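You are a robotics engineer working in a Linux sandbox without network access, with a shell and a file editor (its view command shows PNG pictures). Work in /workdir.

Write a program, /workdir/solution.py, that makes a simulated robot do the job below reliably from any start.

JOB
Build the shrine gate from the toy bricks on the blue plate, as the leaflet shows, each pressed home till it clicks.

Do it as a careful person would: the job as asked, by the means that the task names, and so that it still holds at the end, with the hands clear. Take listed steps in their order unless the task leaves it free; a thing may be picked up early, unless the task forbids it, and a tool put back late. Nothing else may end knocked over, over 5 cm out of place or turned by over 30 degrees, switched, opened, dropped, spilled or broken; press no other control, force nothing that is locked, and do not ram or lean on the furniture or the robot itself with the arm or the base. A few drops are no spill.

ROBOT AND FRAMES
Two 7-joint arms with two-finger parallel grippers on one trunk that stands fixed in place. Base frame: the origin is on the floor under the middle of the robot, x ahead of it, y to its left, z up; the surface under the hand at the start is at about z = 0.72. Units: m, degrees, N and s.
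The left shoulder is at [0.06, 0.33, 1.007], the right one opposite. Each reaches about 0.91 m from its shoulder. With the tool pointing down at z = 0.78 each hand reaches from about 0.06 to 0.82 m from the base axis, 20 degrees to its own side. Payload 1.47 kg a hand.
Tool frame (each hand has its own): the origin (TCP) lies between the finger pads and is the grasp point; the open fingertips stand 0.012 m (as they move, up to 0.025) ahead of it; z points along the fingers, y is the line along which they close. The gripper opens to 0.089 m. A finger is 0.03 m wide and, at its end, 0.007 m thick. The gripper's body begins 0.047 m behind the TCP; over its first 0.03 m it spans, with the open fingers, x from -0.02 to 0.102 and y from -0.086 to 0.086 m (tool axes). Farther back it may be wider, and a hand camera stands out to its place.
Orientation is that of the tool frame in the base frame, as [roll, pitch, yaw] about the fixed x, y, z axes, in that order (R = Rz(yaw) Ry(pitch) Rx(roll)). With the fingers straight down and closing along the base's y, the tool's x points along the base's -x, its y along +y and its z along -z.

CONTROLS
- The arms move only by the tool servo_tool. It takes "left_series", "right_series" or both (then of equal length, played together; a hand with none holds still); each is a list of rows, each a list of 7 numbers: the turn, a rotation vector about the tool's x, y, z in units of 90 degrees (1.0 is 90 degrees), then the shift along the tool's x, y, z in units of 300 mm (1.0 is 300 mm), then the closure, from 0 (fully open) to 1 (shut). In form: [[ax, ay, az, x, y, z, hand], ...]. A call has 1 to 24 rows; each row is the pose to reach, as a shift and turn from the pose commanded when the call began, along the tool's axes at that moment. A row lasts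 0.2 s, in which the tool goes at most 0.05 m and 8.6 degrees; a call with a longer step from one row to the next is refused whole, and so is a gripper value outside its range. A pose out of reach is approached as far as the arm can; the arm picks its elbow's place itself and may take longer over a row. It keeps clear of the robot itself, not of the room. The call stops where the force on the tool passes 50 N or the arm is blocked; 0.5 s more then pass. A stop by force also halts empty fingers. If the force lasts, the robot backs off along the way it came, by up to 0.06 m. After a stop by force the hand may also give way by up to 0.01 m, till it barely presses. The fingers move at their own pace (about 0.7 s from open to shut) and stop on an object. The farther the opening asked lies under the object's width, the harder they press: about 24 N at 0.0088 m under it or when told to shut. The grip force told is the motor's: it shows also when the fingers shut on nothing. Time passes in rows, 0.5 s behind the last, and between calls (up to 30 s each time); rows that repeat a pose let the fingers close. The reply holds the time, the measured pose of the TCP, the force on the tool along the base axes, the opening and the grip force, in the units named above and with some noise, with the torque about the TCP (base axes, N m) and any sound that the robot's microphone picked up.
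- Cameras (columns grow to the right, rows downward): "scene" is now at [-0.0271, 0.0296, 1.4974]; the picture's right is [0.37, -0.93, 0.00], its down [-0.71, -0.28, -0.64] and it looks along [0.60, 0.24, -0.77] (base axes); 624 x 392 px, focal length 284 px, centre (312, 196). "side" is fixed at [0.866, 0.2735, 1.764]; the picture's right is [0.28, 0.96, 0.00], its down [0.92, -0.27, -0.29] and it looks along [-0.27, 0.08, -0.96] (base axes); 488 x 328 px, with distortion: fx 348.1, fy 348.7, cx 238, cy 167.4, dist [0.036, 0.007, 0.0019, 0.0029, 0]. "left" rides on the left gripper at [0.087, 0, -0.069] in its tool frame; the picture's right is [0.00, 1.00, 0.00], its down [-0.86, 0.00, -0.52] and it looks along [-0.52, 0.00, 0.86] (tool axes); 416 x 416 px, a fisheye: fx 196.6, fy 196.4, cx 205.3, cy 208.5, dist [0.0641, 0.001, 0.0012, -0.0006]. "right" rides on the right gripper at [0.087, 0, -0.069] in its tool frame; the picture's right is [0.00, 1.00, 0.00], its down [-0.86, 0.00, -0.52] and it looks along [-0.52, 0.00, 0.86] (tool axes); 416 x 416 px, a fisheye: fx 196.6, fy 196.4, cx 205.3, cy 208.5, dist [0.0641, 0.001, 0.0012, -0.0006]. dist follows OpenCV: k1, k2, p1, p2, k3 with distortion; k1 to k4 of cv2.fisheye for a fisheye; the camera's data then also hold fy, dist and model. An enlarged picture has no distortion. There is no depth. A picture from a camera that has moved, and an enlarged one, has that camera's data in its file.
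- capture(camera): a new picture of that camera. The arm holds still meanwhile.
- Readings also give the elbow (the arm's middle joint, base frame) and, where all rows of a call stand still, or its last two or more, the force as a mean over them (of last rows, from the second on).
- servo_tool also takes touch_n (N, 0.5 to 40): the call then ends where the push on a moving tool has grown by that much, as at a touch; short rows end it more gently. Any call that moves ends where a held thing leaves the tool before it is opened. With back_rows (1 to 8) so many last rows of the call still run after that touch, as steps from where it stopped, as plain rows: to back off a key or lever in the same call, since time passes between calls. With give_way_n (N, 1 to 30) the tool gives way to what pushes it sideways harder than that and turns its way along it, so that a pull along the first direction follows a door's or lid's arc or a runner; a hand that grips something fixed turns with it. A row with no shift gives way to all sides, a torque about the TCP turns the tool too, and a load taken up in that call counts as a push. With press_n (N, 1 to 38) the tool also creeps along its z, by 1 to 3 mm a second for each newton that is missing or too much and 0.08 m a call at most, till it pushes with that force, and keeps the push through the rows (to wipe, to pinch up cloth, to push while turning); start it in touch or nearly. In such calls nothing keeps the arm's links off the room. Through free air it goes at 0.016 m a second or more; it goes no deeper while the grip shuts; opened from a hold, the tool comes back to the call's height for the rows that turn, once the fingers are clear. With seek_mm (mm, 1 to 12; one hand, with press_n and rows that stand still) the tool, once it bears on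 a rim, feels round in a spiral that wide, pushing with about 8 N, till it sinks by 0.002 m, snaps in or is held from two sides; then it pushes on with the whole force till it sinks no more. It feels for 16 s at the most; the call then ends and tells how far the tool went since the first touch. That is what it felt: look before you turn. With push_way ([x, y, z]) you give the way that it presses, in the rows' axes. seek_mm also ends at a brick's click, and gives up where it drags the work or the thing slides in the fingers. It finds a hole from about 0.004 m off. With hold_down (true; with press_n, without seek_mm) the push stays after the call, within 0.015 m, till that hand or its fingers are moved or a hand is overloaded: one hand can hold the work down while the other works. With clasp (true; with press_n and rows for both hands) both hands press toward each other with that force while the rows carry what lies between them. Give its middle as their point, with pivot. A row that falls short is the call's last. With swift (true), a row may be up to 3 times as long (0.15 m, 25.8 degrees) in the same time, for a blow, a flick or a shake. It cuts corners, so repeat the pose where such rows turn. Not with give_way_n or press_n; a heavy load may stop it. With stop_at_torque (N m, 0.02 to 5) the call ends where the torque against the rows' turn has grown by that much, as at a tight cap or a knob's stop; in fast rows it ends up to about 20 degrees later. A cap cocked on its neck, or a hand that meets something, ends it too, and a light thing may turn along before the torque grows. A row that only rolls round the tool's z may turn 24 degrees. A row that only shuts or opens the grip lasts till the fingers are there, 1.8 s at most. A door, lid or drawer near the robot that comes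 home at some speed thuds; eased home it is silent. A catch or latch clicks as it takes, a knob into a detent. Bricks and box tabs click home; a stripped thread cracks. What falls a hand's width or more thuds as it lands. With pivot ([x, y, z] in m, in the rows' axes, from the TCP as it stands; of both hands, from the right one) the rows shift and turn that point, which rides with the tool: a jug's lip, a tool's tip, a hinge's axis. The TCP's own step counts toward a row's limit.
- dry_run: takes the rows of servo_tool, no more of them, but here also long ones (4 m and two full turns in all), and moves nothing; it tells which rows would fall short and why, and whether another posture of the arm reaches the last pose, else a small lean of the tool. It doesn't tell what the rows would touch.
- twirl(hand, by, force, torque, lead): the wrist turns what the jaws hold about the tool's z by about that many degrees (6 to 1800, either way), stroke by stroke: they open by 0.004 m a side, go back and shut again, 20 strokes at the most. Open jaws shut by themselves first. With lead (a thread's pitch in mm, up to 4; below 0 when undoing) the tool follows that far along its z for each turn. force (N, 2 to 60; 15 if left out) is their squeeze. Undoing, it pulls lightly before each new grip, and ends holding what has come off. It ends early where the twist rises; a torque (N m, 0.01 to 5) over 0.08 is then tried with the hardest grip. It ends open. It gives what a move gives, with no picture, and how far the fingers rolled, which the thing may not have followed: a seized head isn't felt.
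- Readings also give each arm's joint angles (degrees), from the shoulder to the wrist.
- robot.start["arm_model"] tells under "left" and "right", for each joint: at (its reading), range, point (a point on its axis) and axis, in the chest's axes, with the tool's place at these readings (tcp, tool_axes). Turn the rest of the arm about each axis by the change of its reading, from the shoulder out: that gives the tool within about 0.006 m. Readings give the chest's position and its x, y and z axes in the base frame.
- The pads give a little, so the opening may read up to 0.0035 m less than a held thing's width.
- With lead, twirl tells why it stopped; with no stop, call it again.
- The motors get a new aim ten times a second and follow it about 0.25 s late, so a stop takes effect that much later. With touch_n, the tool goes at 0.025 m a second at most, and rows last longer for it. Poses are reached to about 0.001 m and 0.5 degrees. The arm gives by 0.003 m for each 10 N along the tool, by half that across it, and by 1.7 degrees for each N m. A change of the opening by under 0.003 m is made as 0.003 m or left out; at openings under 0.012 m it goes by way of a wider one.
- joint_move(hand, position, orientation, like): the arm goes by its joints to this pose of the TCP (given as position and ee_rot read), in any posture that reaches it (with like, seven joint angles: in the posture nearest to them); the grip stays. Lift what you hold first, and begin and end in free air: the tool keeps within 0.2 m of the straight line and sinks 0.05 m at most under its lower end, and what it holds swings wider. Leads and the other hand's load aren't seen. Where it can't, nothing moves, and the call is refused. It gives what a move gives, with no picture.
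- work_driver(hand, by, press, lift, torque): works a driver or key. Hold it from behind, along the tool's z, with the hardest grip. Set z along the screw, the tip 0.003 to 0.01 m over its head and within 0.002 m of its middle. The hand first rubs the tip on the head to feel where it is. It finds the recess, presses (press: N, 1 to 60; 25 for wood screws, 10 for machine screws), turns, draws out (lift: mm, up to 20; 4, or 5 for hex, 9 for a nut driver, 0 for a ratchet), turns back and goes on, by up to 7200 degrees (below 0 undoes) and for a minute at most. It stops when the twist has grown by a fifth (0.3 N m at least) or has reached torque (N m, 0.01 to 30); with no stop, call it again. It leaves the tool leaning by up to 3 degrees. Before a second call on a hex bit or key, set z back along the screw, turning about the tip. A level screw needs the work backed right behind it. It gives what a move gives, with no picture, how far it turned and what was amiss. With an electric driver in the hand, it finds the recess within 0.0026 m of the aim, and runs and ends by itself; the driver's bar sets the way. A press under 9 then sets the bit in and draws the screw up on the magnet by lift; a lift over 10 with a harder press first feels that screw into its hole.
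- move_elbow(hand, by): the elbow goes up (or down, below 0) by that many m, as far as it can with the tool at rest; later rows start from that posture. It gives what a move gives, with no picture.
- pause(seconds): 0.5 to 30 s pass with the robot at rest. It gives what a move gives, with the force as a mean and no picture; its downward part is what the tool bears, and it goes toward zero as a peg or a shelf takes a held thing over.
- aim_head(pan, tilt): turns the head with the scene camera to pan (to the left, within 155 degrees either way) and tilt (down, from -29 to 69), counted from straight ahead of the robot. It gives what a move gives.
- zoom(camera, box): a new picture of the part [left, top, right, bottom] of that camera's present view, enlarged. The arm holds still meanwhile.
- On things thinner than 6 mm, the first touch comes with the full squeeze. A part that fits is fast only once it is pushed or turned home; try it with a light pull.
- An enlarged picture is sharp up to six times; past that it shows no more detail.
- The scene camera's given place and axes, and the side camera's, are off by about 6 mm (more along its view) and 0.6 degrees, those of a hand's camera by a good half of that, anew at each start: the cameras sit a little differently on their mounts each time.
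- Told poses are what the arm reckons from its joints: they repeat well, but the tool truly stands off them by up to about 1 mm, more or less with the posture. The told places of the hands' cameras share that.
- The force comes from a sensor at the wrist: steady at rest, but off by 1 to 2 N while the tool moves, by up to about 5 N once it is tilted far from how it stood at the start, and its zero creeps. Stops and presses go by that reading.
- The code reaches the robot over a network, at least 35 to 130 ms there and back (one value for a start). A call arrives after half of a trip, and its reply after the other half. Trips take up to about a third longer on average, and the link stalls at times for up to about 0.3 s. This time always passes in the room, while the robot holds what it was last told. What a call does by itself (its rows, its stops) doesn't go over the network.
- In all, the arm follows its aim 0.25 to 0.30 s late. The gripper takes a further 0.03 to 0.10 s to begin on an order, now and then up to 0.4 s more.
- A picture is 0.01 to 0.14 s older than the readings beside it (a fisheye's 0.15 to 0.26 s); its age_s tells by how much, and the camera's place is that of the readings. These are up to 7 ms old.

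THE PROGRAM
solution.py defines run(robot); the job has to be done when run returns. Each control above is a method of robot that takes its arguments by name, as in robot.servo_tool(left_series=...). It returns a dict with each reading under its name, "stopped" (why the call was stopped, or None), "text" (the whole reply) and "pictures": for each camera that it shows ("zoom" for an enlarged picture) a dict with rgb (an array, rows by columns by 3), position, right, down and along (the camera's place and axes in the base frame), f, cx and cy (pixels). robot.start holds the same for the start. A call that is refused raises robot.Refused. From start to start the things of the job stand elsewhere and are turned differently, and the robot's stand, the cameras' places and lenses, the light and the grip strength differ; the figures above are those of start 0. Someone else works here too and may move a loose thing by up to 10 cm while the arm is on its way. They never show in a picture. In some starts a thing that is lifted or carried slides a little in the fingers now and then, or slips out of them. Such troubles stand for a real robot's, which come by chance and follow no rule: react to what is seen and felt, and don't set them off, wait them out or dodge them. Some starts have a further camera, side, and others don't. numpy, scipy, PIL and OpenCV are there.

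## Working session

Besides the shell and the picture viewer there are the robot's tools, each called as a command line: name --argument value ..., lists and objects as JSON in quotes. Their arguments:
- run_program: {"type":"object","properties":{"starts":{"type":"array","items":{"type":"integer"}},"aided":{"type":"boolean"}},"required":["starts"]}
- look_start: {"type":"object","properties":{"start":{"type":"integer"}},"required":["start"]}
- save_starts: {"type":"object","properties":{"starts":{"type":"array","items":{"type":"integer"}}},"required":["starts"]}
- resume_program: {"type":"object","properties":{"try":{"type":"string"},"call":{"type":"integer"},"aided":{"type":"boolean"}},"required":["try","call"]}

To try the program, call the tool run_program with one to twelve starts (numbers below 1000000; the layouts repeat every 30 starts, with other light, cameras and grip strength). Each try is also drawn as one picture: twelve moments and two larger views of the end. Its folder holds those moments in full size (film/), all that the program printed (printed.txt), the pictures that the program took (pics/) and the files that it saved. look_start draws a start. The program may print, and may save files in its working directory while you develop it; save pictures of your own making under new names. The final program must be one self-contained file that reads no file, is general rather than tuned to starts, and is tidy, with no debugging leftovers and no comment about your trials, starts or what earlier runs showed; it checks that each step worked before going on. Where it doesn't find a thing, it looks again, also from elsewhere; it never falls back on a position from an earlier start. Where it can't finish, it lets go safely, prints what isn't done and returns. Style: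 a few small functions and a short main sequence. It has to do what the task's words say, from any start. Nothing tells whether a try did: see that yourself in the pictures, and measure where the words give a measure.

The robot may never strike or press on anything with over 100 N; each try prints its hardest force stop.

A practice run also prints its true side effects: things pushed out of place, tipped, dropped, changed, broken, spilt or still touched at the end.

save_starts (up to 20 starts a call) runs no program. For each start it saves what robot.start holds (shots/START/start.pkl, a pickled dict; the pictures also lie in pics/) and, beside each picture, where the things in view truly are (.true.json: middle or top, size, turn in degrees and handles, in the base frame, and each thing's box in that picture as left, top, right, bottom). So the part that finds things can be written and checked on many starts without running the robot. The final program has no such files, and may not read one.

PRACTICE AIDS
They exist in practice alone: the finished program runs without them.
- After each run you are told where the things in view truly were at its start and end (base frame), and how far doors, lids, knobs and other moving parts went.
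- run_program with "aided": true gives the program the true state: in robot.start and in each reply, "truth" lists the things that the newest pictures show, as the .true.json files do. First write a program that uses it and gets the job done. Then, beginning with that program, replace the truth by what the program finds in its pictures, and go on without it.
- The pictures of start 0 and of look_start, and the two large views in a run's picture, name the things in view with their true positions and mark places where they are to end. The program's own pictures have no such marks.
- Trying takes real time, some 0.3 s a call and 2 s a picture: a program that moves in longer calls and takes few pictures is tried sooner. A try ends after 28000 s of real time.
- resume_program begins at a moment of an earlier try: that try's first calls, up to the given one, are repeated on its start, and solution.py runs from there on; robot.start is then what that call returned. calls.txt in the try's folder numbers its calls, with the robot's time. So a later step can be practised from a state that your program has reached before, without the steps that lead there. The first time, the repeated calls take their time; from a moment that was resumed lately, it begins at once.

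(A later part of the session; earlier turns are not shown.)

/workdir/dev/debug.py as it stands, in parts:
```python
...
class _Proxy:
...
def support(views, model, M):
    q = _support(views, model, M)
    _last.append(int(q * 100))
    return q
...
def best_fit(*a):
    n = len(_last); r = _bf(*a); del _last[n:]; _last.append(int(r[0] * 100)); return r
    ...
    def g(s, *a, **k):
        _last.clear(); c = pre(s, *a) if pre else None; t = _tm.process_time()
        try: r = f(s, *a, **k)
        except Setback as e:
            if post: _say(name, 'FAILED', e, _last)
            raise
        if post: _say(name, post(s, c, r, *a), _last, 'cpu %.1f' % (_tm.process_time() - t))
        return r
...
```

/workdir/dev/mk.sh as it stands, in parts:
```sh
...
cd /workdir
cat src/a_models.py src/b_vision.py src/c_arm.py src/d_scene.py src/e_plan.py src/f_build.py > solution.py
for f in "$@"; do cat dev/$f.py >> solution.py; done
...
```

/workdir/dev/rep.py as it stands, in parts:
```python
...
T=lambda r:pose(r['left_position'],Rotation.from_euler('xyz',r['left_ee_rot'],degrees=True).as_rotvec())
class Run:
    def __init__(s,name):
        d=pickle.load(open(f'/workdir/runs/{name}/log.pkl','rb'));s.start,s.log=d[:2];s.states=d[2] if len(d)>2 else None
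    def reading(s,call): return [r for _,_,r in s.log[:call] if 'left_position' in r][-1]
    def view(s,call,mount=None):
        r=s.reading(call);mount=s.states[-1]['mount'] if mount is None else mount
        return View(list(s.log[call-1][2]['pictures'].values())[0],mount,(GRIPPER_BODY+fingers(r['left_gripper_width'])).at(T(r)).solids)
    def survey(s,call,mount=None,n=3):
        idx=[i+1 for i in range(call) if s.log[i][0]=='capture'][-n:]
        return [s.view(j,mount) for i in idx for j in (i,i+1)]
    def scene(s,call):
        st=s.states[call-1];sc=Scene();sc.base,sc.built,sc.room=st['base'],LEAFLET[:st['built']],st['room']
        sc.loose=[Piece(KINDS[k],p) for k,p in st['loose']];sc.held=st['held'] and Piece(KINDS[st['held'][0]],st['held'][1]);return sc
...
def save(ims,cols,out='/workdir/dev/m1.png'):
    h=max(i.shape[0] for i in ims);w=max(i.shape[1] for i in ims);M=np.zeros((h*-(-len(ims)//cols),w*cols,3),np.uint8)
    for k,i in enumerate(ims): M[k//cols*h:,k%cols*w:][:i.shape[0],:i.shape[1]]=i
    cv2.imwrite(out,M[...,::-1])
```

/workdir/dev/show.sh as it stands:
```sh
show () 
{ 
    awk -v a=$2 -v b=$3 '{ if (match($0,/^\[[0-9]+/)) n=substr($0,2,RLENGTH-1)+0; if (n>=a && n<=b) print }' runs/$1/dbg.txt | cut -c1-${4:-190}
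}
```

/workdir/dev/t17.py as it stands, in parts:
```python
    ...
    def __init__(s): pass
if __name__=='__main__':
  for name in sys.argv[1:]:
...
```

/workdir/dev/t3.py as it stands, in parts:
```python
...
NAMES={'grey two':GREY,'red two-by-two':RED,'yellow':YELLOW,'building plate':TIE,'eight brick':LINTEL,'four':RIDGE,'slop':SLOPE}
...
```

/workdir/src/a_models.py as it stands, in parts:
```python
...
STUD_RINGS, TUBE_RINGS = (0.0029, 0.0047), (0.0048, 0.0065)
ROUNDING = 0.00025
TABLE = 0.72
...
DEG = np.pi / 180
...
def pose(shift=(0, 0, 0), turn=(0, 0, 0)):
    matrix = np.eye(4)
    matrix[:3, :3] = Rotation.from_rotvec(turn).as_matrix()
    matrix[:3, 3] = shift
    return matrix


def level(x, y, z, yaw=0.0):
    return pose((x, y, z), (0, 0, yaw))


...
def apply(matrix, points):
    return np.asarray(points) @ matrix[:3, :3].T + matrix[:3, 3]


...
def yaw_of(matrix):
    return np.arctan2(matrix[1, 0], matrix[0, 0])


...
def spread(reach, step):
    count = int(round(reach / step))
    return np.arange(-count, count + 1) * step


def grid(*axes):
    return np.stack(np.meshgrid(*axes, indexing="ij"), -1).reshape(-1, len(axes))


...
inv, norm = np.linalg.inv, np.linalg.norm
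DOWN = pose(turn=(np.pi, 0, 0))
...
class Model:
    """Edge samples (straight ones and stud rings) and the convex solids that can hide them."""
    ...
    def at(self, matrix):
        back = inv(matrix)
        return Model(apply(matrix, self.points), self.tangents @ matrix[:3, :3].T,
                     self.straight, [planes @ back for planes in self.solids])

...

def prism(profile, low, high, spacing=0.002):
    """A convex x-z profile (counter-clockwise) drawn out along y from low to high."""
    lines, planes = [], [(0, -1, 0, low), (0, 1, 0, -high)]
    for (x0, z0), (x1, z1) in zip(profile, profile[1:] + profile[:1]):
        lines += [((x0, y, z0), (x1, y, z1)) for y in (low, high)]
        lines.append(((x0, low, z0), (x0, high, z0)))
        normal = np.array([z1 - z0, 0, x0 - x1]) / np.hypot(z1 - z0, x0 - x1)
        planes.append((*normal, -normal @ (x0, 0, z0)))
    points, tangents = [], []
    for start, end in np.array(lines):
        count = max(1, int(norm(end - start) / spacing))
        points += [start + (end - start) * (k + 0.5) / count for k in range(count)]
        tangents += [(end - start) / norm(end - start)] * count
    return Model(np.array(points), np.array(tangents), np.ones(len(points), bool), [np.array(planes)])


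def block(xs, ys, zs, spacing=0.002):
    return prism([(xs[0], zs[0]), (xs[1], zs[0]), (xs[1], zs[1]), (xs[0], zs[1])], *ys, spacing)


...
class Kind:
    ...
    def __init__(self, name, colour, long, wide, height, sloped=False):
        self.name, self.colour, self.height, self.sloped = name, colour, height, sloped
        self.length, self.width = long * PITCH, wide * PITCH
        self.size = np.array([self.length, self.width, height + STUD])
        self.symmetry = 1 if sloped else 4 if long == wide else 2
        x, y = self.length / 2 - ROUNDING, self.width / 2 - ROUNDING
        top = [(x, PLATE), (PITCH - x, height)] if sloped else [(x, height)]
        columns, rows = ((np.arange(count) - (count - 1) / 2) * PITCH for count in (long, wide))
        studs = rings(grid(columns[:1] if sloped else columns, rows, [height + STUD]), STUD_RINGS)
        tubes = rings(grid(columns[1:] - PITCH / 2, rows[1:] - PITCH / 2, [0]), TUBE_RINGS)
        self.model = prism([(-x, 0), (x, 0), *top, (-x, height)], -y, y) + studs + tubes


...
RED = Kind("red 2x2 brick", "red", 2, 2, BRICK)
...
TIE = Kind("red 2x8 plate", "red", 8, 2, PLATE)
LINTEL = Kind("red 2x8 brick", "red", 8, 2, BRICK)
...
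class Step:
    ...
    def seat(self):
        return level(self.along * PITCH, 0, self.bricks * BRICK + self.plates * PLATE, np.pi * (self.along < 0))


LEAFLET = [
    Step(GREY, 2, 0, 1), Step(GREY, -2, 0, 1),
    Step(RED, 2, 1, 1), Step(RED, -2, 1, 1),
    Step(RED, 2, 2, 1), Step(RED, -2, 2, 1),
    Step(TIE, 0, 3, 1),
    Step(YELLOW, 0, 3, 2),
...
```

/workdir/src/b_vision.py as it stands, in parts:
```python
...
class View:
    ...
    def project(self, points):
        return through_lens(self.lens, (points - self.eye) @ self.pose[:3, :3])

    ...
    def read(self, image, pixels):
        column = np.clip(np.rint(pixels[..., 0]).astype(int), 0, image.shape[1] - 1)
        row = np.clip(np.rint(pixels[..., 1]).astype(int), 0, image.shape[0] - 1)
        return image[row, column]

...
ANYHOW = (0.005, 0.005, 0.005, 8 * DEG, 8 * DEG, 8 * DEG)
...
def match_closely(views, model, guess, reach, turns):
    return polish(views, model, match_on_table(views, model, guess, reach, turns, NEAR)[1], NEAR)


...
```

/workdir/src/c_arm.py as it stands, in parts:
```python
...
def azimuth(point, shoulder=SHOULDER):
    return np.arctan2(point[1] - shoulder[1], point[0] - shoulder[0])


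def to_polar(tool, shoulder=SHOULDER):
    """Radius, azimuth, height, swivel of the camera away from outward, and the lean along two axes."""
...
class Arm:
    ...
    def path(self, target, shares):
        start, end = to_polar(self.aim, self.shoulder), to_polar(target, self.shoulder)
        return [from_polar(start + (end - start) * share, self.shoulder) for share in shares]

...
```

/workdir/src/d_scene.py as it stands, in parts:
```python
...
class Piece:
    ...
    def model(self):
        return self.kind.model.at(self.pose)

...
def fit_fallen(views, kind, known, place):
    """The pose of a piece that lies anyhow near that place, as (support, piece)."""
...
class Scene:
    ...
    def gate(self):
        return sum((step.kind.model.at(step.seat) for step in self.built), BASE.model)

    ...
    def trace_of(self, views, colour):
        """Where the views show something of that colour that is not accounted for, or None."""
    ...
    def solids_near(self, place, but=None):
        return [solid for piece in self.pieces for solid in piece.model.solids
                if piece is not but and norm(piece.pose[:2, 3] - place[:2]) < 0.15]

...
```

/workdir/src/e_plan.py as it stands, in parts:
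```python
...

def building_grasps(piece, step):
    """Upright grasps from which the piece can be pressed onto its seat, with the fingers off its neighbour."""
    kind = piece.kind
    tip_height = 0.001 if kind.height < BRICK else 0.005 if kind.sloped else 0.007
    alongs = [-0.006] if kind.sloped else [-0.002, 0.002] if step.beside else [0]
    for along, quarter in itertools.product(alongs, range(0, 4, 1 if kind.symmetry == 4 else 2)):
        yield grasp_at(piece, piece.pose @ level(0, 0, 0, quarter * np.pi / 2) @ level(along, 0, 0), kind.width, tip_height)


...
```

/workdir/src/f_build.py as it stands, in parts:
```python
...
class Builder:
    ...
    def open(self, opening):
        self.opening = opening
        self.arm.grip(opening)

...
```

View /workdir/dev/m1.png

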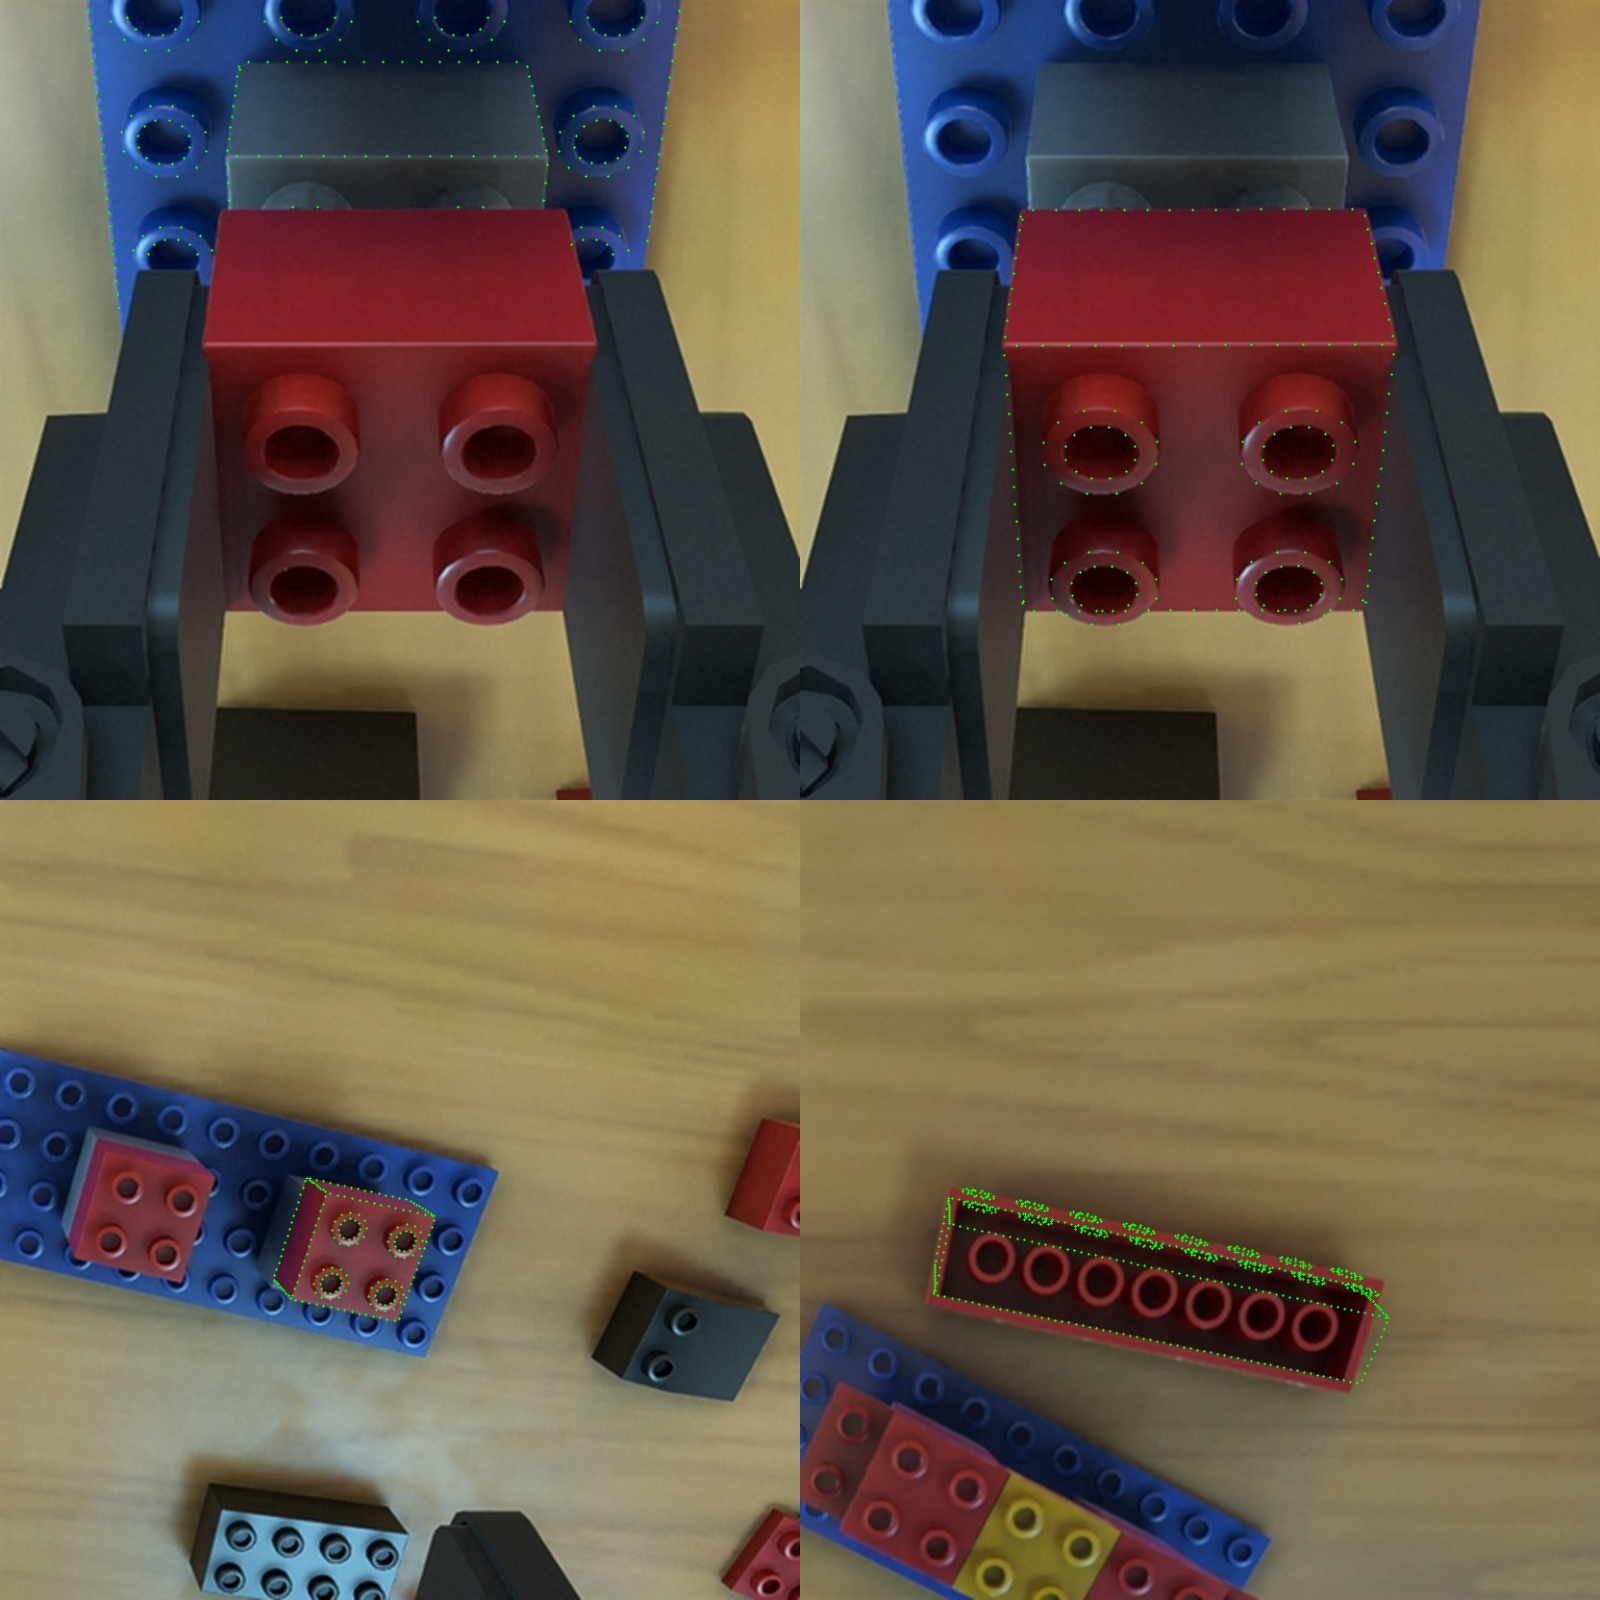

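```bash
cd /workdir && cat > dev/t19.py <<'EOF'
from rep import *
rows=[]
for name in sys.argv[1:]:
    R=Run(name)
    for i,(n,k,r) in enumerate(R.log):
        st=R.states[i]
        if k.get('touch_n')==2 and st and st['held']:
            step=LEAFLET[st['built']];seat=st['base']@step.seat;held=st['held'][1]
            out=[]
            for j in (i-4,i-1,i,i+1,i+2):
                rr=R.log[j][2]
                if 'left_position' not in rr: rr=R.reading(j+1)
                p=(T(rr)@held)[:3,3]-seat[:3,3];az=azimuth(seat[:3,3])
                out.append(apply(level(0,0,0,-az),p)*1e3)
            rows.append(np.ravel(out))
rows=np.array(rows);print(len(rows))
for j,nm in enumerate(('hover','+7','touch','5N','10N')):
    print(nm,'mean',rows[:,3*j:3*j+3].mean(0),'sd',rows[:,3*j:3*j+3].std(0))
print('touch-(+7)',(rows[:,6:9]-rows[:,3:6]).mean(0),(rows[:,6:9]-rows[:,3:6]).std(0))
print('5N-touch',(rows[:,9:12]-rows[:,6:9]).mean(0),(rows[:,9:12]-rows[:,6:9]).std(0))
EOF
python3 dev/t19.py 020_start1 020_start5 023_start2 023_start3 023_start8 023_start9
```

```text
71
hover mean [0.06 0.04 8.88] sd [0.35 0.6  0.43]
+7 mean [ 0.08 -0.03  6.94] sd [0.35 0.34 0.35]
touch mean [ 0.23 -0.04  3.48] sd [0.25 0.26 0.44]
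5N mean [ 0.05 -0.06  3.21] sd [0.24 0.26 0.41]
10N mean [ 0.07 -0.07  2.82] sd [0.24 0.26 0.64]
touch-(+7) [ 0.16 -0.01 -3.46] [0.32 0.35 0.51]
5N-touch [-0.19 -0.02 -0.27] [0.29 0.11 0.31]
```

```bash
cd /workdir && . dev/show.sh; show 023_start2 393 420 230; show 023_start9 355 425 200 | grep -v " L z\|trace_of\|find_"; show 023_start9 499 503 400; python3 - <<'EOF'
import sys;sys.path.insert(0,'dev')
from rep import *
R=Run('023_start2')
for c in (415,416,417):
    n,k,r=R.log[c-1]; print(c,n,len(k.get('left_series',[])),to_polar(T(r))*[1e3,1/DEG,1e3,1/DEG,1/DEG,1/DEG],r['left_joint angles'],r['left_elbow'],r['stopped'])
print(R.start['arm_model']['left'])
EOF
```

```text
[395 761s] pick FAILED the red 2x8 brick is not where it was seen [34, 'P36']
Setback: the red 2x8 brick is not where it was seen.
  recover at 395 step 10
[397 766s]      z=1.0303  F [0.5, -0.9, -0.1] w 0.0888  
[405 773s] find_base [668.85 307.69 720.  ] 65.2 [68] cpu 6.3
[405 773s] find_pieces black2x3slope(0.617,0.100,-52) black2x3slope(0.760,0.524,118) black2x4brick(0.544,0.265,70) [40, 46, 48, 68, 64, 75, 45, 72] cpu 6.8
[405 773s] trace_of red [0.61 0.32 0.76] [] cpu 1.7
[414 797s] trace_of red [0.61 0.32 0.76] [] cpu 1.9
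fallen 414 red2x8brick(0.612,0.320,z0.744,up[ 0.  0. -1.]) 69
[414 797s] add_fallen True 69 [] cpu 67.0
   truly red two-by-eight brick [0.612, 0.321, 0.732] 180
[414 797s] ==== STEP 10 red 2x8 brick
[414 797s] PICK red2x8brick(0.612,0.320,z0.744,up[ 0.  0. -1.]) polar [ 571.52    5.02  757.86 -117.89  -57.16   19.37] open 0.042
[415 828s]      z=1.0306  F [0.3, -0.8, 0.0] w 0.0421  
[417 836s]      z=0.8189  F [0.4, -0.2, -0.2] w 0.0421  the arm was blocked ( 
[417 836s] pick FAILED the left arm did not get where it should []
Setback: the left arm did not get where it should.
  recover at 417 step 10
[420 846s]      z=1.0699  F [0.1, -0.7, 0.1] w 0.0888  
fallen 356 red2x8plate(0.714,0.315,z0.730,up[ 0.  0. -1.]) 78
[356 668s] add_fallen True 78 [] cpu 52.6
   truly red two-by-eight build [0.715, 0.315, 0.725] 180
[356 668s] ==== STEP 6 red 2x8 plate
[356 668s] PICK red2x8plate(0.714,0.315,z0.730,up[ 0.  0. -1.]) polar [646.13   3.91 756.42 -71.2  -51.87   1.77] open 0.042
[357 700s]      z=1.0683  F [-0.2, -0.8, 0.5] w 0.0424  
[363 711s]     4 z=0.7568  F [-0.3, -0.7, 0.1] w 0.0424  
[364 712s]      z=0.7569  F [-0.3, -0.8, -0.1] w 0.0032  
[364 712s] pick FAILED the red 2x8 plate is not in the fingers [92, 'P93']
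Setback: the red 2x8 plate is not in the fingers.
  recover at 364 step 6
[368 722s]      z=1.0303  F [-0.6, -0.9, 0.5] w 0.0883  
fallen 385 red2x8plate(0.583,0.567,z0.727,up[ 0.01  0.23 -0.97]) 63
[385 752s] add_fallen True 63 [] cpu 55.8
   truly red two-by-eight build [0.584, 0.567, 0.725] 180
[385 752s] ==== STEP 6 red 2x8 plate
[385 752s] PICK red2x8plate(0.583,0.567,z0.727,up[ 0.01  0.23 -0.97]) polar [562.42  22.79 751.22  42.22  34.2  -28.51] open 0.042
[386 784s]      z=1.0292  F [-0.5, -0.6, 0.4] w 0.042  
[390 791s]     4 z=0.7515  F [-0.7, -0.8, 0.7] w 0.042  
[391 792s]      z=0.7514  F [-0.7, -0.7, 0.6] w 0.0319  
[392 794s] pick w 0.0319 [55, 'P57'] cpu 0.5
[397 808s]     3.5 z=0.7942  F [-0.4, -0.6, 0.3] w 0.0319  the force on the tool 
[398 810s]      z=0.7942  F [-0.6, -0.9, 0.1] w 0.042  
[399 811s] put_down [549.66 408.55] polar [533.72  16.21 816.7   55.69 -51.87  35.4 ] [] cpu 1.2
[403 819s]      z=1.0298  F [-0.6, -0.7, 0.7] w 0.0887  
[411 827s] PICK red2x8plate(0.560,0.441,72) polar [512.07  12.47 744.67  59.47   0.     0.  ] open 0.042
[412 845s]      z=1.0303  F [-0.6, -1.0, 0.7] w 0.0424  
[418 856s]     4 z=0.7446  F [-0.4, -0.5, 0.6] w 0.0424  
[419 857s]      z=0.7444  F [-0.5, -0.5, 0.6] w 0.0315  
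[420 859s] pick w 0.0315 [84, 'P85'] cpu 0.6
[424 864s] sight held [-0.3  -0.11  0.   -0.    0.07  0.05] base [-0.04 -0.11  0.    0.    0.   -0.  ] [90, 'P90', 91, 'P91', 57, 41, 47, 41] cpu 1.3
[499 976s] find_base [634.11 310.59 720.  ] 90.2 [72] cpu 6.0
[499 976s] find_pieces black2x3slope(0.760,0.569,61) red2x2brick(0.711,0.676,80) black2x3slope(0.622,0.153,-98) red2x8brick(0.675,0.088,88) black2x4brick(0.532,0.264,89) red2x2brick(0.515,0.324,117) [62, 53, 69, 76, 66, 64, 71, 78] cpu 6.1
[499 976s] ==== STEP 8 red 2x2 brick
[499 976s] PICK red2x2brick(0.515,0.324,117) polar [456.26  -0.95 750.67 -62.21   0.     0.  ] open 0.042
[500 990s]      z=1.0704  F [-0.6, -0.8, 0.6] w 0.0416  
[502 994s] pick FAILED the red 2x2 brick is not where it was seen [40, 'P39']
Setback: the red 2x2 brick is not where it was seen.
  recover at 502 step 8
415 servo_tool 1 [ 579.95   24.   1030.6    -0.2    -0.04  -12.1 ] [-18.7, 10.3, -5.9, 97.4, 1.3, 60.3, -1.1] [0.1571, 0.368, 1.2861] None
416 servo_tool 15 [583.35  16.54 906.1  -61.04 -27.55   5.81] [-35.4, 33.3, 12.1, 83.8, 20.5, 74.6, -76.6] [0.233, 0.4392, 1.2239] None
417 servo_tool 15 [ 585.55   10.36  818.9  -119.29  -52.96   21.57] [-40.1, 68.4, 28.2, 51.8, 19.6, 97.5, -133.0] [0.297, 0.4981, 1.072] stopped in row 15 (left hand): the arm was blocked (forearm on something outside); the commanded pose is now the measured one
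{'at': [-45.65, -51.25, 21.98, 151.18, 17.49, 78.51, 144.87], 'range': [[-175.0, 175.0], [-116.0, 118.0], [-175.0, 175.0], [-3.0, 181.0], [-175.0, 175.0], [-95.0, 178.0], [-175.0, 175.0]], 'point': [[0.06, 0.33, 0.0], [0.06, 0.33, 0.0], [-0.0997, 0.1666, 0.1834], [-0.0644, 0.1747, 0.2214], [0.2358, 0.3569, 0.2254], [0.2358, 0.3569, 0.2254], [0.2981, 0.4003, 0.1284]], 'axis': [[0.0, 0.0, -1.0], [-0.7151, 0.699, 0.0], [0.5451, 0.5577, -0.626], [-0.4993, 0.8158, 0.2919], [-0.8023, -0.5625, 0.1998], [-0.5746, 0.8185, -0.0027], [-0.0011, 0.0025, 1.0]], 'slides': [False, False, False, False, False, False, False], 'tcp': [0.2982, 0.4, -0.0214], 'tool_axes': [[-1.0, 0.0011, -0.0011], [0.0011, 1.0, -0.0025], [0.0011, -0.0025, -1.0]]}
```

```bash
cd /workdir && cat > dev/slips.py <<'EOF'
from rep import *
import glob,os
for d in sorted(sum([glob.glob('/workdir/runs/'+a) for a in sys.argv[1:]],[])):
    if not os.path.exists(d+'/log.pkl'): continue
    try: R=Run(os.path.basename(d))
    except Exception as e: continue
    w=None;t0=0;n0=0;picks=0
    for i,(n,k,r) in enumerate(R.log):
        if 'left_gripper_width' not in r: continue
        rows=k.get('left_series');shut=rows is not None and rows[-1][6]>0.99
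        ww=r['left_gripper_width']
        if shut and ww>0.01 and (w is None or not pshut): t0=r['time'];n0=i;picks+=1;p0=r['left_position']
        if w is not None and w>0.01 and pshut and ww<0.005 and (shut or rows is None):
            tr=[x['truth'] for _,_,x in R.log[i:i+14] if x.get('truth') and x.get('pictures')]
            odd={(t['name'][:18],t['tilt'],round(t['centre'][2],3)) for T_ in tr for t in T_ if t['tilt']>5 and 'brick' in t['name']+'brick'*('building' in t['name']) }
            print(os.path.basename(d),'call',i+1,'pick',picks,'after %.1fs'%(r['time']-t0),'z %.3f'%r['left_position'][2],'moved %.3f'%norm(np.subtract(r['left_position'],p0)[:2]),odd or '')
        w=ww
        if rows is not None: pshut=shut
    print('  ',os.path.basename(d),'picks',picks)
EOF
python3 dev/slips.py '01[6-9]*' '02*'
```

```text
Traceback (most recent call last):
  File "/workdir/dev/slips.py", line 13, in <module>
    if w is not None and w>0.01 and pshut and ww<0.005 and (shut or rows is None):
                                    ^^^^^
NameError: name 'pshut' is not defined. Did you mean: 'shut'?
```

```bash
cd /workdir && sed -i 's/w=None;t0=0/pshut=False;w=None;t0=0/' dev/slips.py && python3 dev/slips.py '01[6-9]*' '020*' '023*' 2>&1 | cut -c1-150
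```

```text
016_start0 call 62 pick 2 after 4.9s z 0.803 moved 0.088 
   016_start0 picks 6
016_start4 call 271 pick 11 after 2.5s z 0.861 moved 0.000 
016_start4 call 297 pick 12 after 15.2s z 0.846 moved 0.302 
016_start4 call 370 pick 15 after 16.4s z 0.866 moved 0.258 
   016_start4 picks 19
   016_start7 picks 5
   017_start1 picks 3
017_start12 call 302 pick 14 after 2.7s z 0.886 moved 0.001 
017_start12 call 434 pick 19 after 5.0s z 0.904 moved 0.045 
   017_start12 picks 20
   017_start15 picks 6
017_start23 call 64 pick 2 after 1.5s z 0.801 moved 0.000 
017_start23 call 310 pick 14 after 2.8s z 0.866 moved 0.001 
   017_start23 picks 21
017_start4 call 322 pick 11 after 5.3s z 0.885 moved 0.186 {('red two-by-eight b', 177, 0.735)}
   017_start4 picks 11
   017_start7 picks 19
018_start0 call 33 pick 1 after 6.5s z 0.801 moved 0.410 
   018_start0 picks 20
   018_start1 picks 8
   018_start4 picks 8
   018_start7 picks 16
   019_start1 picks 1
   019_start2 picks 1
   019_start3 picks 1
   019_start4 picks 1
   019_start5 picks 2
   019_start6 picks 1
   020_start1 picks 17
   020_start5 picks 16
   023_start2 picks 15
023_start3 call 72 pick 2 after 3.3s z 0.786 moved 0.091 
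023_start3 call 346 pick 14 after 3.1s z 0.865 moved 0.000 
   023_start3 picks 19
   023_start8 picks 17
   023_start9 picks 14
```

```bash
cd /workdir && cat > dev/t20.py <<'EOF'
from rep import *
import glob,os
def part(m,mask): return Model(m.points[mask],m.tangents[mask],m.straight[mask],m.solids)
def surveys(R):
    "calls at which a plain survey ended (loose list changed wholesale)"
    out=[]
    for i in range(len(R.log)-1):
        if R.log[i][0]=='zoom' and R.log[i-1][0]=='capture' and R.log[i+1][0]!='capture':
            caps=[j for j in range(max(0,i-14),i) if R.log[j][0]=='capture']
            if len(caps)>=3: out.append(i+1)
    return out
for name in sys.argv[1:]:
    R=Run(name)
    import re
    calls=[int(m) for m in re.findall(r'\[(\d+) \d+s\] find_pieces',open(f'/workdir/runs/{name}/dbg.txt').read())]
    for c in calls:
        if c>=len(R.states): continue
        vs=R.survey(c);sc=R.scene(c+1)
        tr=[r['truth'] for _,_,r in R.log[:c] if r.get('pictures') and r.get('truth')][-8:]
        tr=[t for x in tr for t in x]
        for v in vs: v.blockers+=sc.gate.at(sc.base).solids
        o=[]
        for p in sc.loose:
            t=min(tr,key=lambda t:norm(np.subtract(t['centre'][:2],p.pose[:2,3])))
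            m=p.kind.model
            a,b,s=support(vs,part(m,m.straight),p.pose),support(vs,part(m,~m.straight),p.pose),support(vs,m,p.pose)
            o.append(f"{p.kind.name[:1]}{p.kind.name.split()[1][2]}:{s*100:.0f}/{a*100:.0f}/{b*100:.0f}"+('!!!' if t['tilt']>5 else ''))
        print(name,c,' '.join(o))
EOF
python3 dev/t20.py 023_start2 023_start9 023_start8 020_start5 019_start4 019_start6 019_start3 | cut -c1-230
```

```text
023_start2 22 r2:79/90/63 r2:75/86/62 r2:76/87/61 r2:75/85/60 b3:74/81/50 g2:73/81/61 r2:74/82/64 r2:71/84/54 y2:72/79/63 b3:71/75/54 g2:69/80/55 r8:70/81/62 b4:70/87/55 r8:65/76/57
023_start2 159 b3:74/80/51 y2:73/78/65 r8:72/85/63 r2:73/82/62 b3:73/74/64 r2:72/83/58 b4:69/80/58 r8:66/88/50
023_start2 193 b3:72/78/50 r2:73/83/58 r2:71/79/58 r8:70/83/61 r2:72/81/59 y2:70/75/63 b3:71/73/59 b4:69/82/57 r8:66/88/50
023_start2 263 r2:75/84/61 b3:74/81/51 r2:73/87/54 b3:71/76/53 b4:70/87/55 r8:70/83/61
023_start2 298 r2:76/87/60 b3:74/82/49 r2:73/86/54 b3:72/76/56 y2:71/76/64 r8:70/82/61 b4:69/85/55
023_start2 391 b3:75/81/53 b3:72/74/62 b4:69/80/59 r8:52/54/50!!!
023_start2 405 b3:76/82/51 b3:72/76/55 b4:68/85/54
023_start2 428 b3:72/79/49 b3:72/74/63 b4:68/79/57
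023_start2 451 b3:74/81/51 b3:73/78/54 b4:69/82/57 r8:51/55/48!!!
023_start2 467 b3:72/79/48 b3:71/73/62 b4:67/78/56
023_start2 490 b3:75/82/49 b3:70/75/51 b4:68/84/55 r8:52/56/49!!!
023_start9 22 r2:81/90/68 g2:77/84/66 g2:77/86/66 r2:77/87/62 r2:77/85/66 r2:76/84/65 b3:75/80/57 r2:75/82/63 r8:74/92/61 r2:74/84/60 b3:73/78/54 y2:70/75/63 b4:70/84/58 r8:67/83/57
023_start9 189 b3:80/84/65 r2:78/87/64 r2:77/80/71 r2:76/89/59 b3:73/77/59 y2:72/78/64 r8:72/92/59 b4:72/89/57 r2:68/83/49 r8:69/83/59
023_start9 221 r2:78/86/66 b3:78/82/64 r2:76/79/70 r2:75/85/61 r2:74/86/56 b3:71/75/58 y2:70/79/59 r2:68/81/51 r8:71/93/57 r8:69/84/58
023_start9 299 r2:82/89/71 b3:74/78/57 r8:74/90/62 r2:73/80/63 r2:72/79/63 b3:73/78/53 y2:70/75/61 b4:68/78/59 r8:68/82/59
023_start9 347 b3:79/82/65 r2:75/78/69 b3:74/79/59 r2:74/85/57 b4:73/87/60 y2:70/76/61 r8:68/81/59
023_start9 376 r2:81/88/71 b3:75/80/57 r2:75/82/64 r8:74/92/62 b3:72/78/51 y2:72/76/65 b4:69/78/61
023_start9 411 r2:82/90/70 r8:75/93/62 b3:73/78/56 r2:74/79/64 b3:73/80/50 y2:71/76/64 b4:70/81/60 r8:70/80/63
023_start9 499 b3:79/84/61 r2:77/85/64 b3:72/76/59 r8:70/84/60 b4:72/85/60 r2:62/67/55!!!
023_start9 514 b3:76/79/60 r2:75/82/65 r8:74/92/61 b3:73/78/54 b4:68/77/60 r2:55/60/43!!!
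023_start9 527 b3:79/83/62 r2:76/86/62 b3:73/78/57 b4:71/85/59 r8:68/84/56 r2:61/64/57!!!
023_start9 543 b3:74/79/55 r2:74/81/63 r8:74/90/62 b3:72/77/54 b4:68/77/60 r2:53/61/35!!!
023_start9 556 r2:78/90/62 b3:78/82/65 b3:72/77/55 b4:72/88/59 r8:69/84/58 r2:62/68/54!!!
023_start9 572 b3:75/80/58 r2:76/82/66 b3:75/80/55 r8:74/89/63 b4:68/78/60 r2:55/61/42!!!
023_start8 22 r2:74/88/55 b3:70/78/45 b3:70/77/46 r2:70/81/54 r2:68/78/55 r2:69/78/56 r2:70/78/58 y2:68/73/60 b4:66/78/55 r2:65/77/48 g2:63/72/52 g2:65/73/53 r8:60/73/51 r8:58/76/47
023_start8 118 r2:72/80/60 r2:70/79/57 b4:69/87/53 r2:68/77/55 r2:67/82/48 b3:67/72/49 b3:67/76/39 y2:65/71/55 r8:62/86/46 r8:60/77/48
023_start8 149 r2:71/79/60 r2:71/83/54 b3:68/76/43 b4:68/86/51 r2:67/81/48 r2:66/77/51 b3:66/73/42 y2:63/69/54 r8:62/86/47 r8:61/76/50
023_start8 182 r2:70/78/60 r2:68/79/53 r2:68/78/54 r2:68/82/50 b3:68/77/43 b4:69/87/52 b3:66/73/43 r2:67/76/54 y2:63/69/53 r8:61/78/50 r8:61/84/46
023_start8 362 b3:74/82/45 b3:71/79/42 b4:65/80/52 r8:62/75/53
023_start8 395 b3:71/76/53 b3:71/79/41 b4:66/79/55 r8:63/73/55 r2:62/72/48
023_start8 442 b4:68/88/51 b3:68/76/44 b3:68/75/42 r8:53/56/51!!!
023_start8 459 b3:72/79/44 b3:72/78/48 b4:64/79/51
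023_start8 481 b3:69/78/43 b4:68/88/49 b3:65/72/40 r8:52/58/48!!!
023_start8 498 b3:71/79/44 b3:70/76/50 b4:64/80/50
023_start8 520 b4:69/87/53 b3:67/76/42 b3:68/75/42 r8:52/58/48!!!
023_start8 537 b3:71/77/48 b3:71/78/45 b4:64/80/50
020_start5 22 r2:71/80/59 r2:77/84/67 r2:74/82/63 b3:74/81/49 r2:73/81/58 b3:71/72/65 r2:74/83/62 g2:72/82/59 g2:70/78/58 b4:71/81/61 y2:70/74/64 r2:69/80/53 r8:69/81/60 r8:66/78/58
019_start4 22 b3:70/75/52 r2:65/80/47 r2:67/79/48 b3:65/71/44 r2:61/72/47 r2:63/74/49 g2:61/69/50 r2:61/78/39 y2:60/67/51 r2:60/79/38 g2:58/72/39 r8:55/72/43 b4:55/69/43 r8:55/64/48
019_start6 22 r2:79/87/67 r2:78/87/67 r2:78/87/67 r2:78/90/63 r2:77/84/67 b3:76/81/60 y2:76/82/68 b4:75/83/67 b3:75/78/61 r8:74/83/68 g2:73/81/62 g2:72/78/63 r2:74/81/63 r8:67/74/63
019_start3 22 r2:77/87/64 g2:76/82/67 b3:76/82/54 b3:76/81/55 b4:75/85/64 g2:74/81/62 r2:74/81/64 r2:73/86/57 r2:72/78/64 r2:73/81/62 y2:72/74/67 r2:71/78/60 r8:71/81/64 r8:68/77/62
```

```bash
cd /workdir && cat > dev/t21.py <<'EOF'
from rep import *
FLIP=lambda k:pose((0,0,k.size[2]),(np.pi,0,0))
ims=[]
for name,c,kind in (('023_start9',502,RED),('023_start2',395,LINTEL),('023_start9',360,TIE)):
    R=Run(name)
    while R.log[c-1][0]!='zoom': c+=1
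    v=R.view(c);sc=R.scene(c-1);p=[p for p in sc.loose if p.kind is kind][-1]
    stand=level(*p.pose[:2,3],TABLE,yaw_of(p.pose))
    m=kind.model.at(FLIP(kind))
    s,f=match_closely([v],m,stand,0.006,spread(4*DEG,2*DEG));print(name,c,s)
    # rectified underside
    xs=np.arange(-0.02,0.02,0.00005)
    P=apply(f,grid(xs+kind.length/2-0.016,xs,[kind.size[2]]))
    px=v.project(P).reshape(len(xs),len(xs),2).astype(np.float32)
    im=cv2.remap(v.rgb,px,None,cv2.INTER_CUBIC).clip(0,255).astype(np.uint8)
    for k in range(0,800,20): im[398:402,k]=(0,255,0);im[k,398:402]=(0,255,0)
    ims.append(im)
save(ims,3)
EOF
python3 dev/t21.py
```

```text
023_start9 502 0.901898569733132
023_start2 395 0.8528918835164193
023_start9 361 0.9282579681086144
```

View /workdir/dev/m1.png

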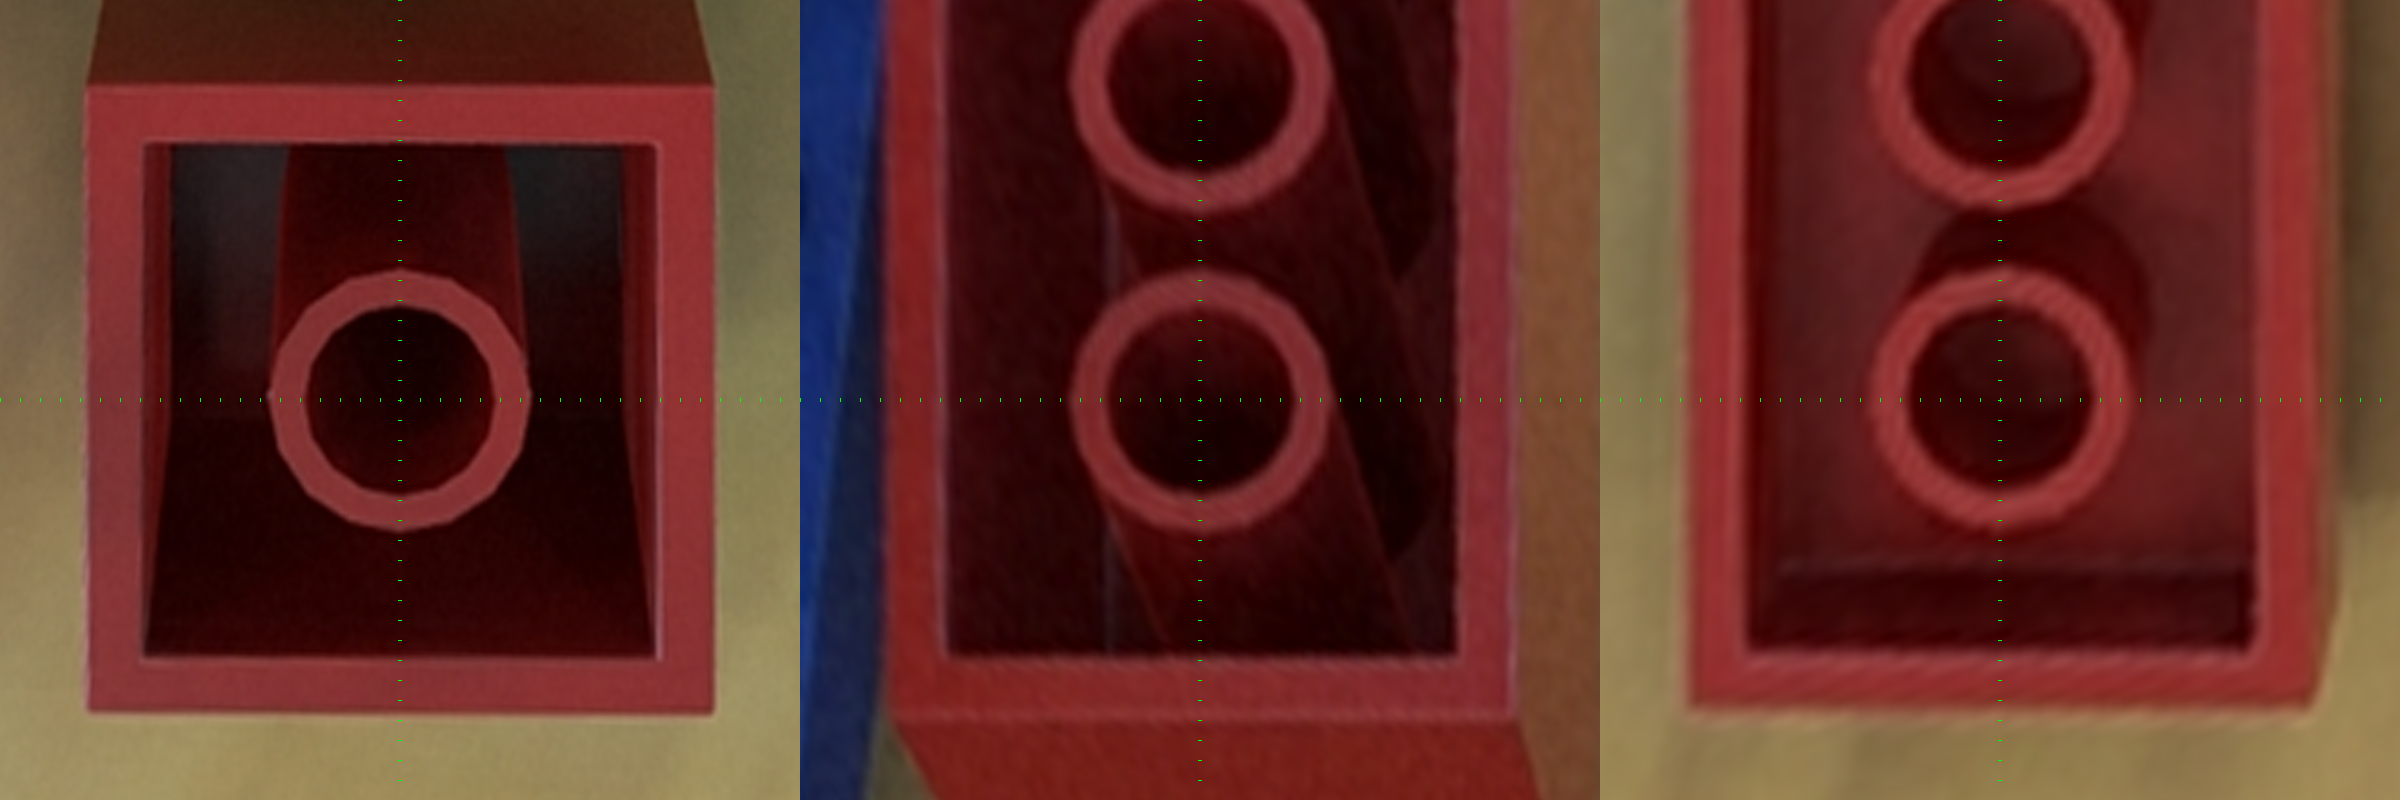

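```bash
cd /workdir && python3 - <<'EOF'
p='src/a_models.py';s=open(p).read()
old=s[s.index("def prism("):s.index("def block(")]
s=s.replace(old,'''def lines(segments, spacing=0.002, solids=()):
    points, tangents = [], []
    for start, end in np.array(segments):
        count = max(1, int(norm(end - start) / spacing))
        points += [start + (end - start) * (k + 0.5) / count for k in range(count)]
        tangents += [(end - start) / norm(end - start)] * count
    return Model(np.array(points), np.array(tangents), np.ones(len(points), bool), list(solids))


def prism(profile, low, high, spacing=0.002):
    """A convex x-z profile (counter-clockwise) drawn out along y from low to high."""
    segments, planes = [], [(0, -1, 0, low), (0, 1, 0, -high)]
    for (x0, z0), (x1, z1) in zip(profile, profile[1:] + profile[:1]):
        segments += [((x0, y, z0), (x1, y, z1)) for y in (low, high)] + [((x0, low, z0), (x0, high, z0))]
        normal = np.array([z1 - z0, 0, x0 - x1]) / np.hypot(z1 - z0, x0 - x1)
        planes.append((*normal, -normal @ (x0, 0, z0)))
    return lines(segments, spacing, [np.array(planes)])


''')
s=s.replace("ROUNDING = 0.00025","WALL, ROUNDING = 0.0032, 0.00025")
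s=s.replace('''        self.model = prism([(-x, 0), (x, 0), *top, (-x, height)], -y, y) + studs + tubes
''','''        rim = (self.size / 2 - WALL) * [(1, 1, 0), (-1, 1, 0), (-1, -1, 0), (1, -1, 0), (1, 1, 0)]
        self.model = prism([(-x, 0), (x, 0), *top, (-x, height)], -y, y) + studs + tubes + lines([*zip(rim, rim[1:])])
''')
open(p,'w').write(s)
EOF
cat > dev/t22.py <<'EOF'
from rep import *
import re
def cases(names):
    for name in names:
        R=Run(name)
        for c in [int(m) for m in re.findall(r'\[(\d+) \d+s\] add_fallen',open(f'/workdir/runs/{name}/dbg.txt').read())]:
            yield name,R,c
def setup(R,c):
    vs=R.survey(c);sc=R.scene(c)
    tr=[t for _,_,r in R.log[c-9:c] if r.get('pictures') and r.get('truth') for t in r['truth']]
    new=R.scene(c+1).loose[-1];col=new.kind.colour
    place=sc.trace_of(vs,col)
    t=min((t for t in tr if col in t['name']),key=lambda t:norm(np.subtract(t['centre'],place)))
    for v in vs: v.blockers+=sc.solids_near(place)
    return vs,sc,place,t,[v for n,v in NAMES.items() if n in t['name']][0]
if __name__=='__main__':
  for name,R,c in cases(['023_start8']):
    if c not in (468,546): continue
    vs,sc,place,t,kind=setup(R,c);print(name,c,place,t)
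    true=level(*t['centre'][:2],TABLE+kind.size[2],t['yaw']*DEG)@DOWN
    s,true=best_fit(vs,kind.model,[true],ANYHOW);print('true',s,true[:3,3])
    _s=search
    def search(views,model,guesses,shifts,blur):
        d=[(norm((g@pose((0,0,.0117)))[:3,3]-t['centre']),np.degrees(np.arccos(np.clip(g[:3,2]@true[:3,2],-1,1))),np.degrees(np.arccos(min(1,abs(g[:3,0]@true[:3,0]))))) for g in guesses]
        print([(i,np.round(x,3)) for i,x in enumerate(d) if x[1]<10 and x[2]<5][:5])
        r=_s(views,model,guesses,shifts,blur)
        print([(i,round(norm(g[:3,3]-true[:3,3]),4)) for i,g in enumerate(r) if g[:3,2]@true[:3,2]>.98 and abs(g[:3,0]@true[:3,0])>.995][:5])
        return r
    import t3;t3.search=search
    s,p=fit_fallen(vs,kind,sc.pieces,place);print(s,p.pose[:3,3],p.pose[2,:3]);t3.search=search=_s
EOF
python3 dev/t22.py
```

```text
023_start8 468 [0.73 0.25 0.76] {'name': 'red two-by-eight brick', 'centre': [0.725, 0.253, 0.732], 'size': [0.128, 0.032, 0.023], 'yaw': 79.0, 'tilt': 180, 'foot_top_z': [0.72, 0.743]}
true 0.7251942748698132 [0.72 0.25 0.74]
[(260, array([0.01, 7.11, 1.32])), (564, array([0.01, 0.09, 1.32])), (592, array([0.01, 7.29, 1.32]))]
[(1, np.float64(0.0078)), (9, np.float64(0.0078)), (35, np.float64(0.0069))]
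0.733692086948166 [0.72 0.25 0.74] [ 0. -0. -1.]
023_start8 546 [0.73 0.25 0.76] {'name': 'red two-by-eight brick', 'centre': [0.725, 0.253, 0.732], 'size': [0.128, 0.032, 0.023], 'yaw': 79.0, 'tilt': 180, 'foot_top_z': [0.72, 0.743]}
true 0.7166405438358096 [0.72 0.25 0.74]
[(222, array([0.01, 7.13, 1.31])), (540, array([0.01, 0.09, 1.31])), (639, array([0.01, 7.27, 1.31]))]
[(4, np.float64(0.0076)), (11, np.float64(0.0067)), (38, np.float64(0.0079))]
0.7225789949815906 [0.72 0.25 0.74] [ 0. -0. -1.]
```

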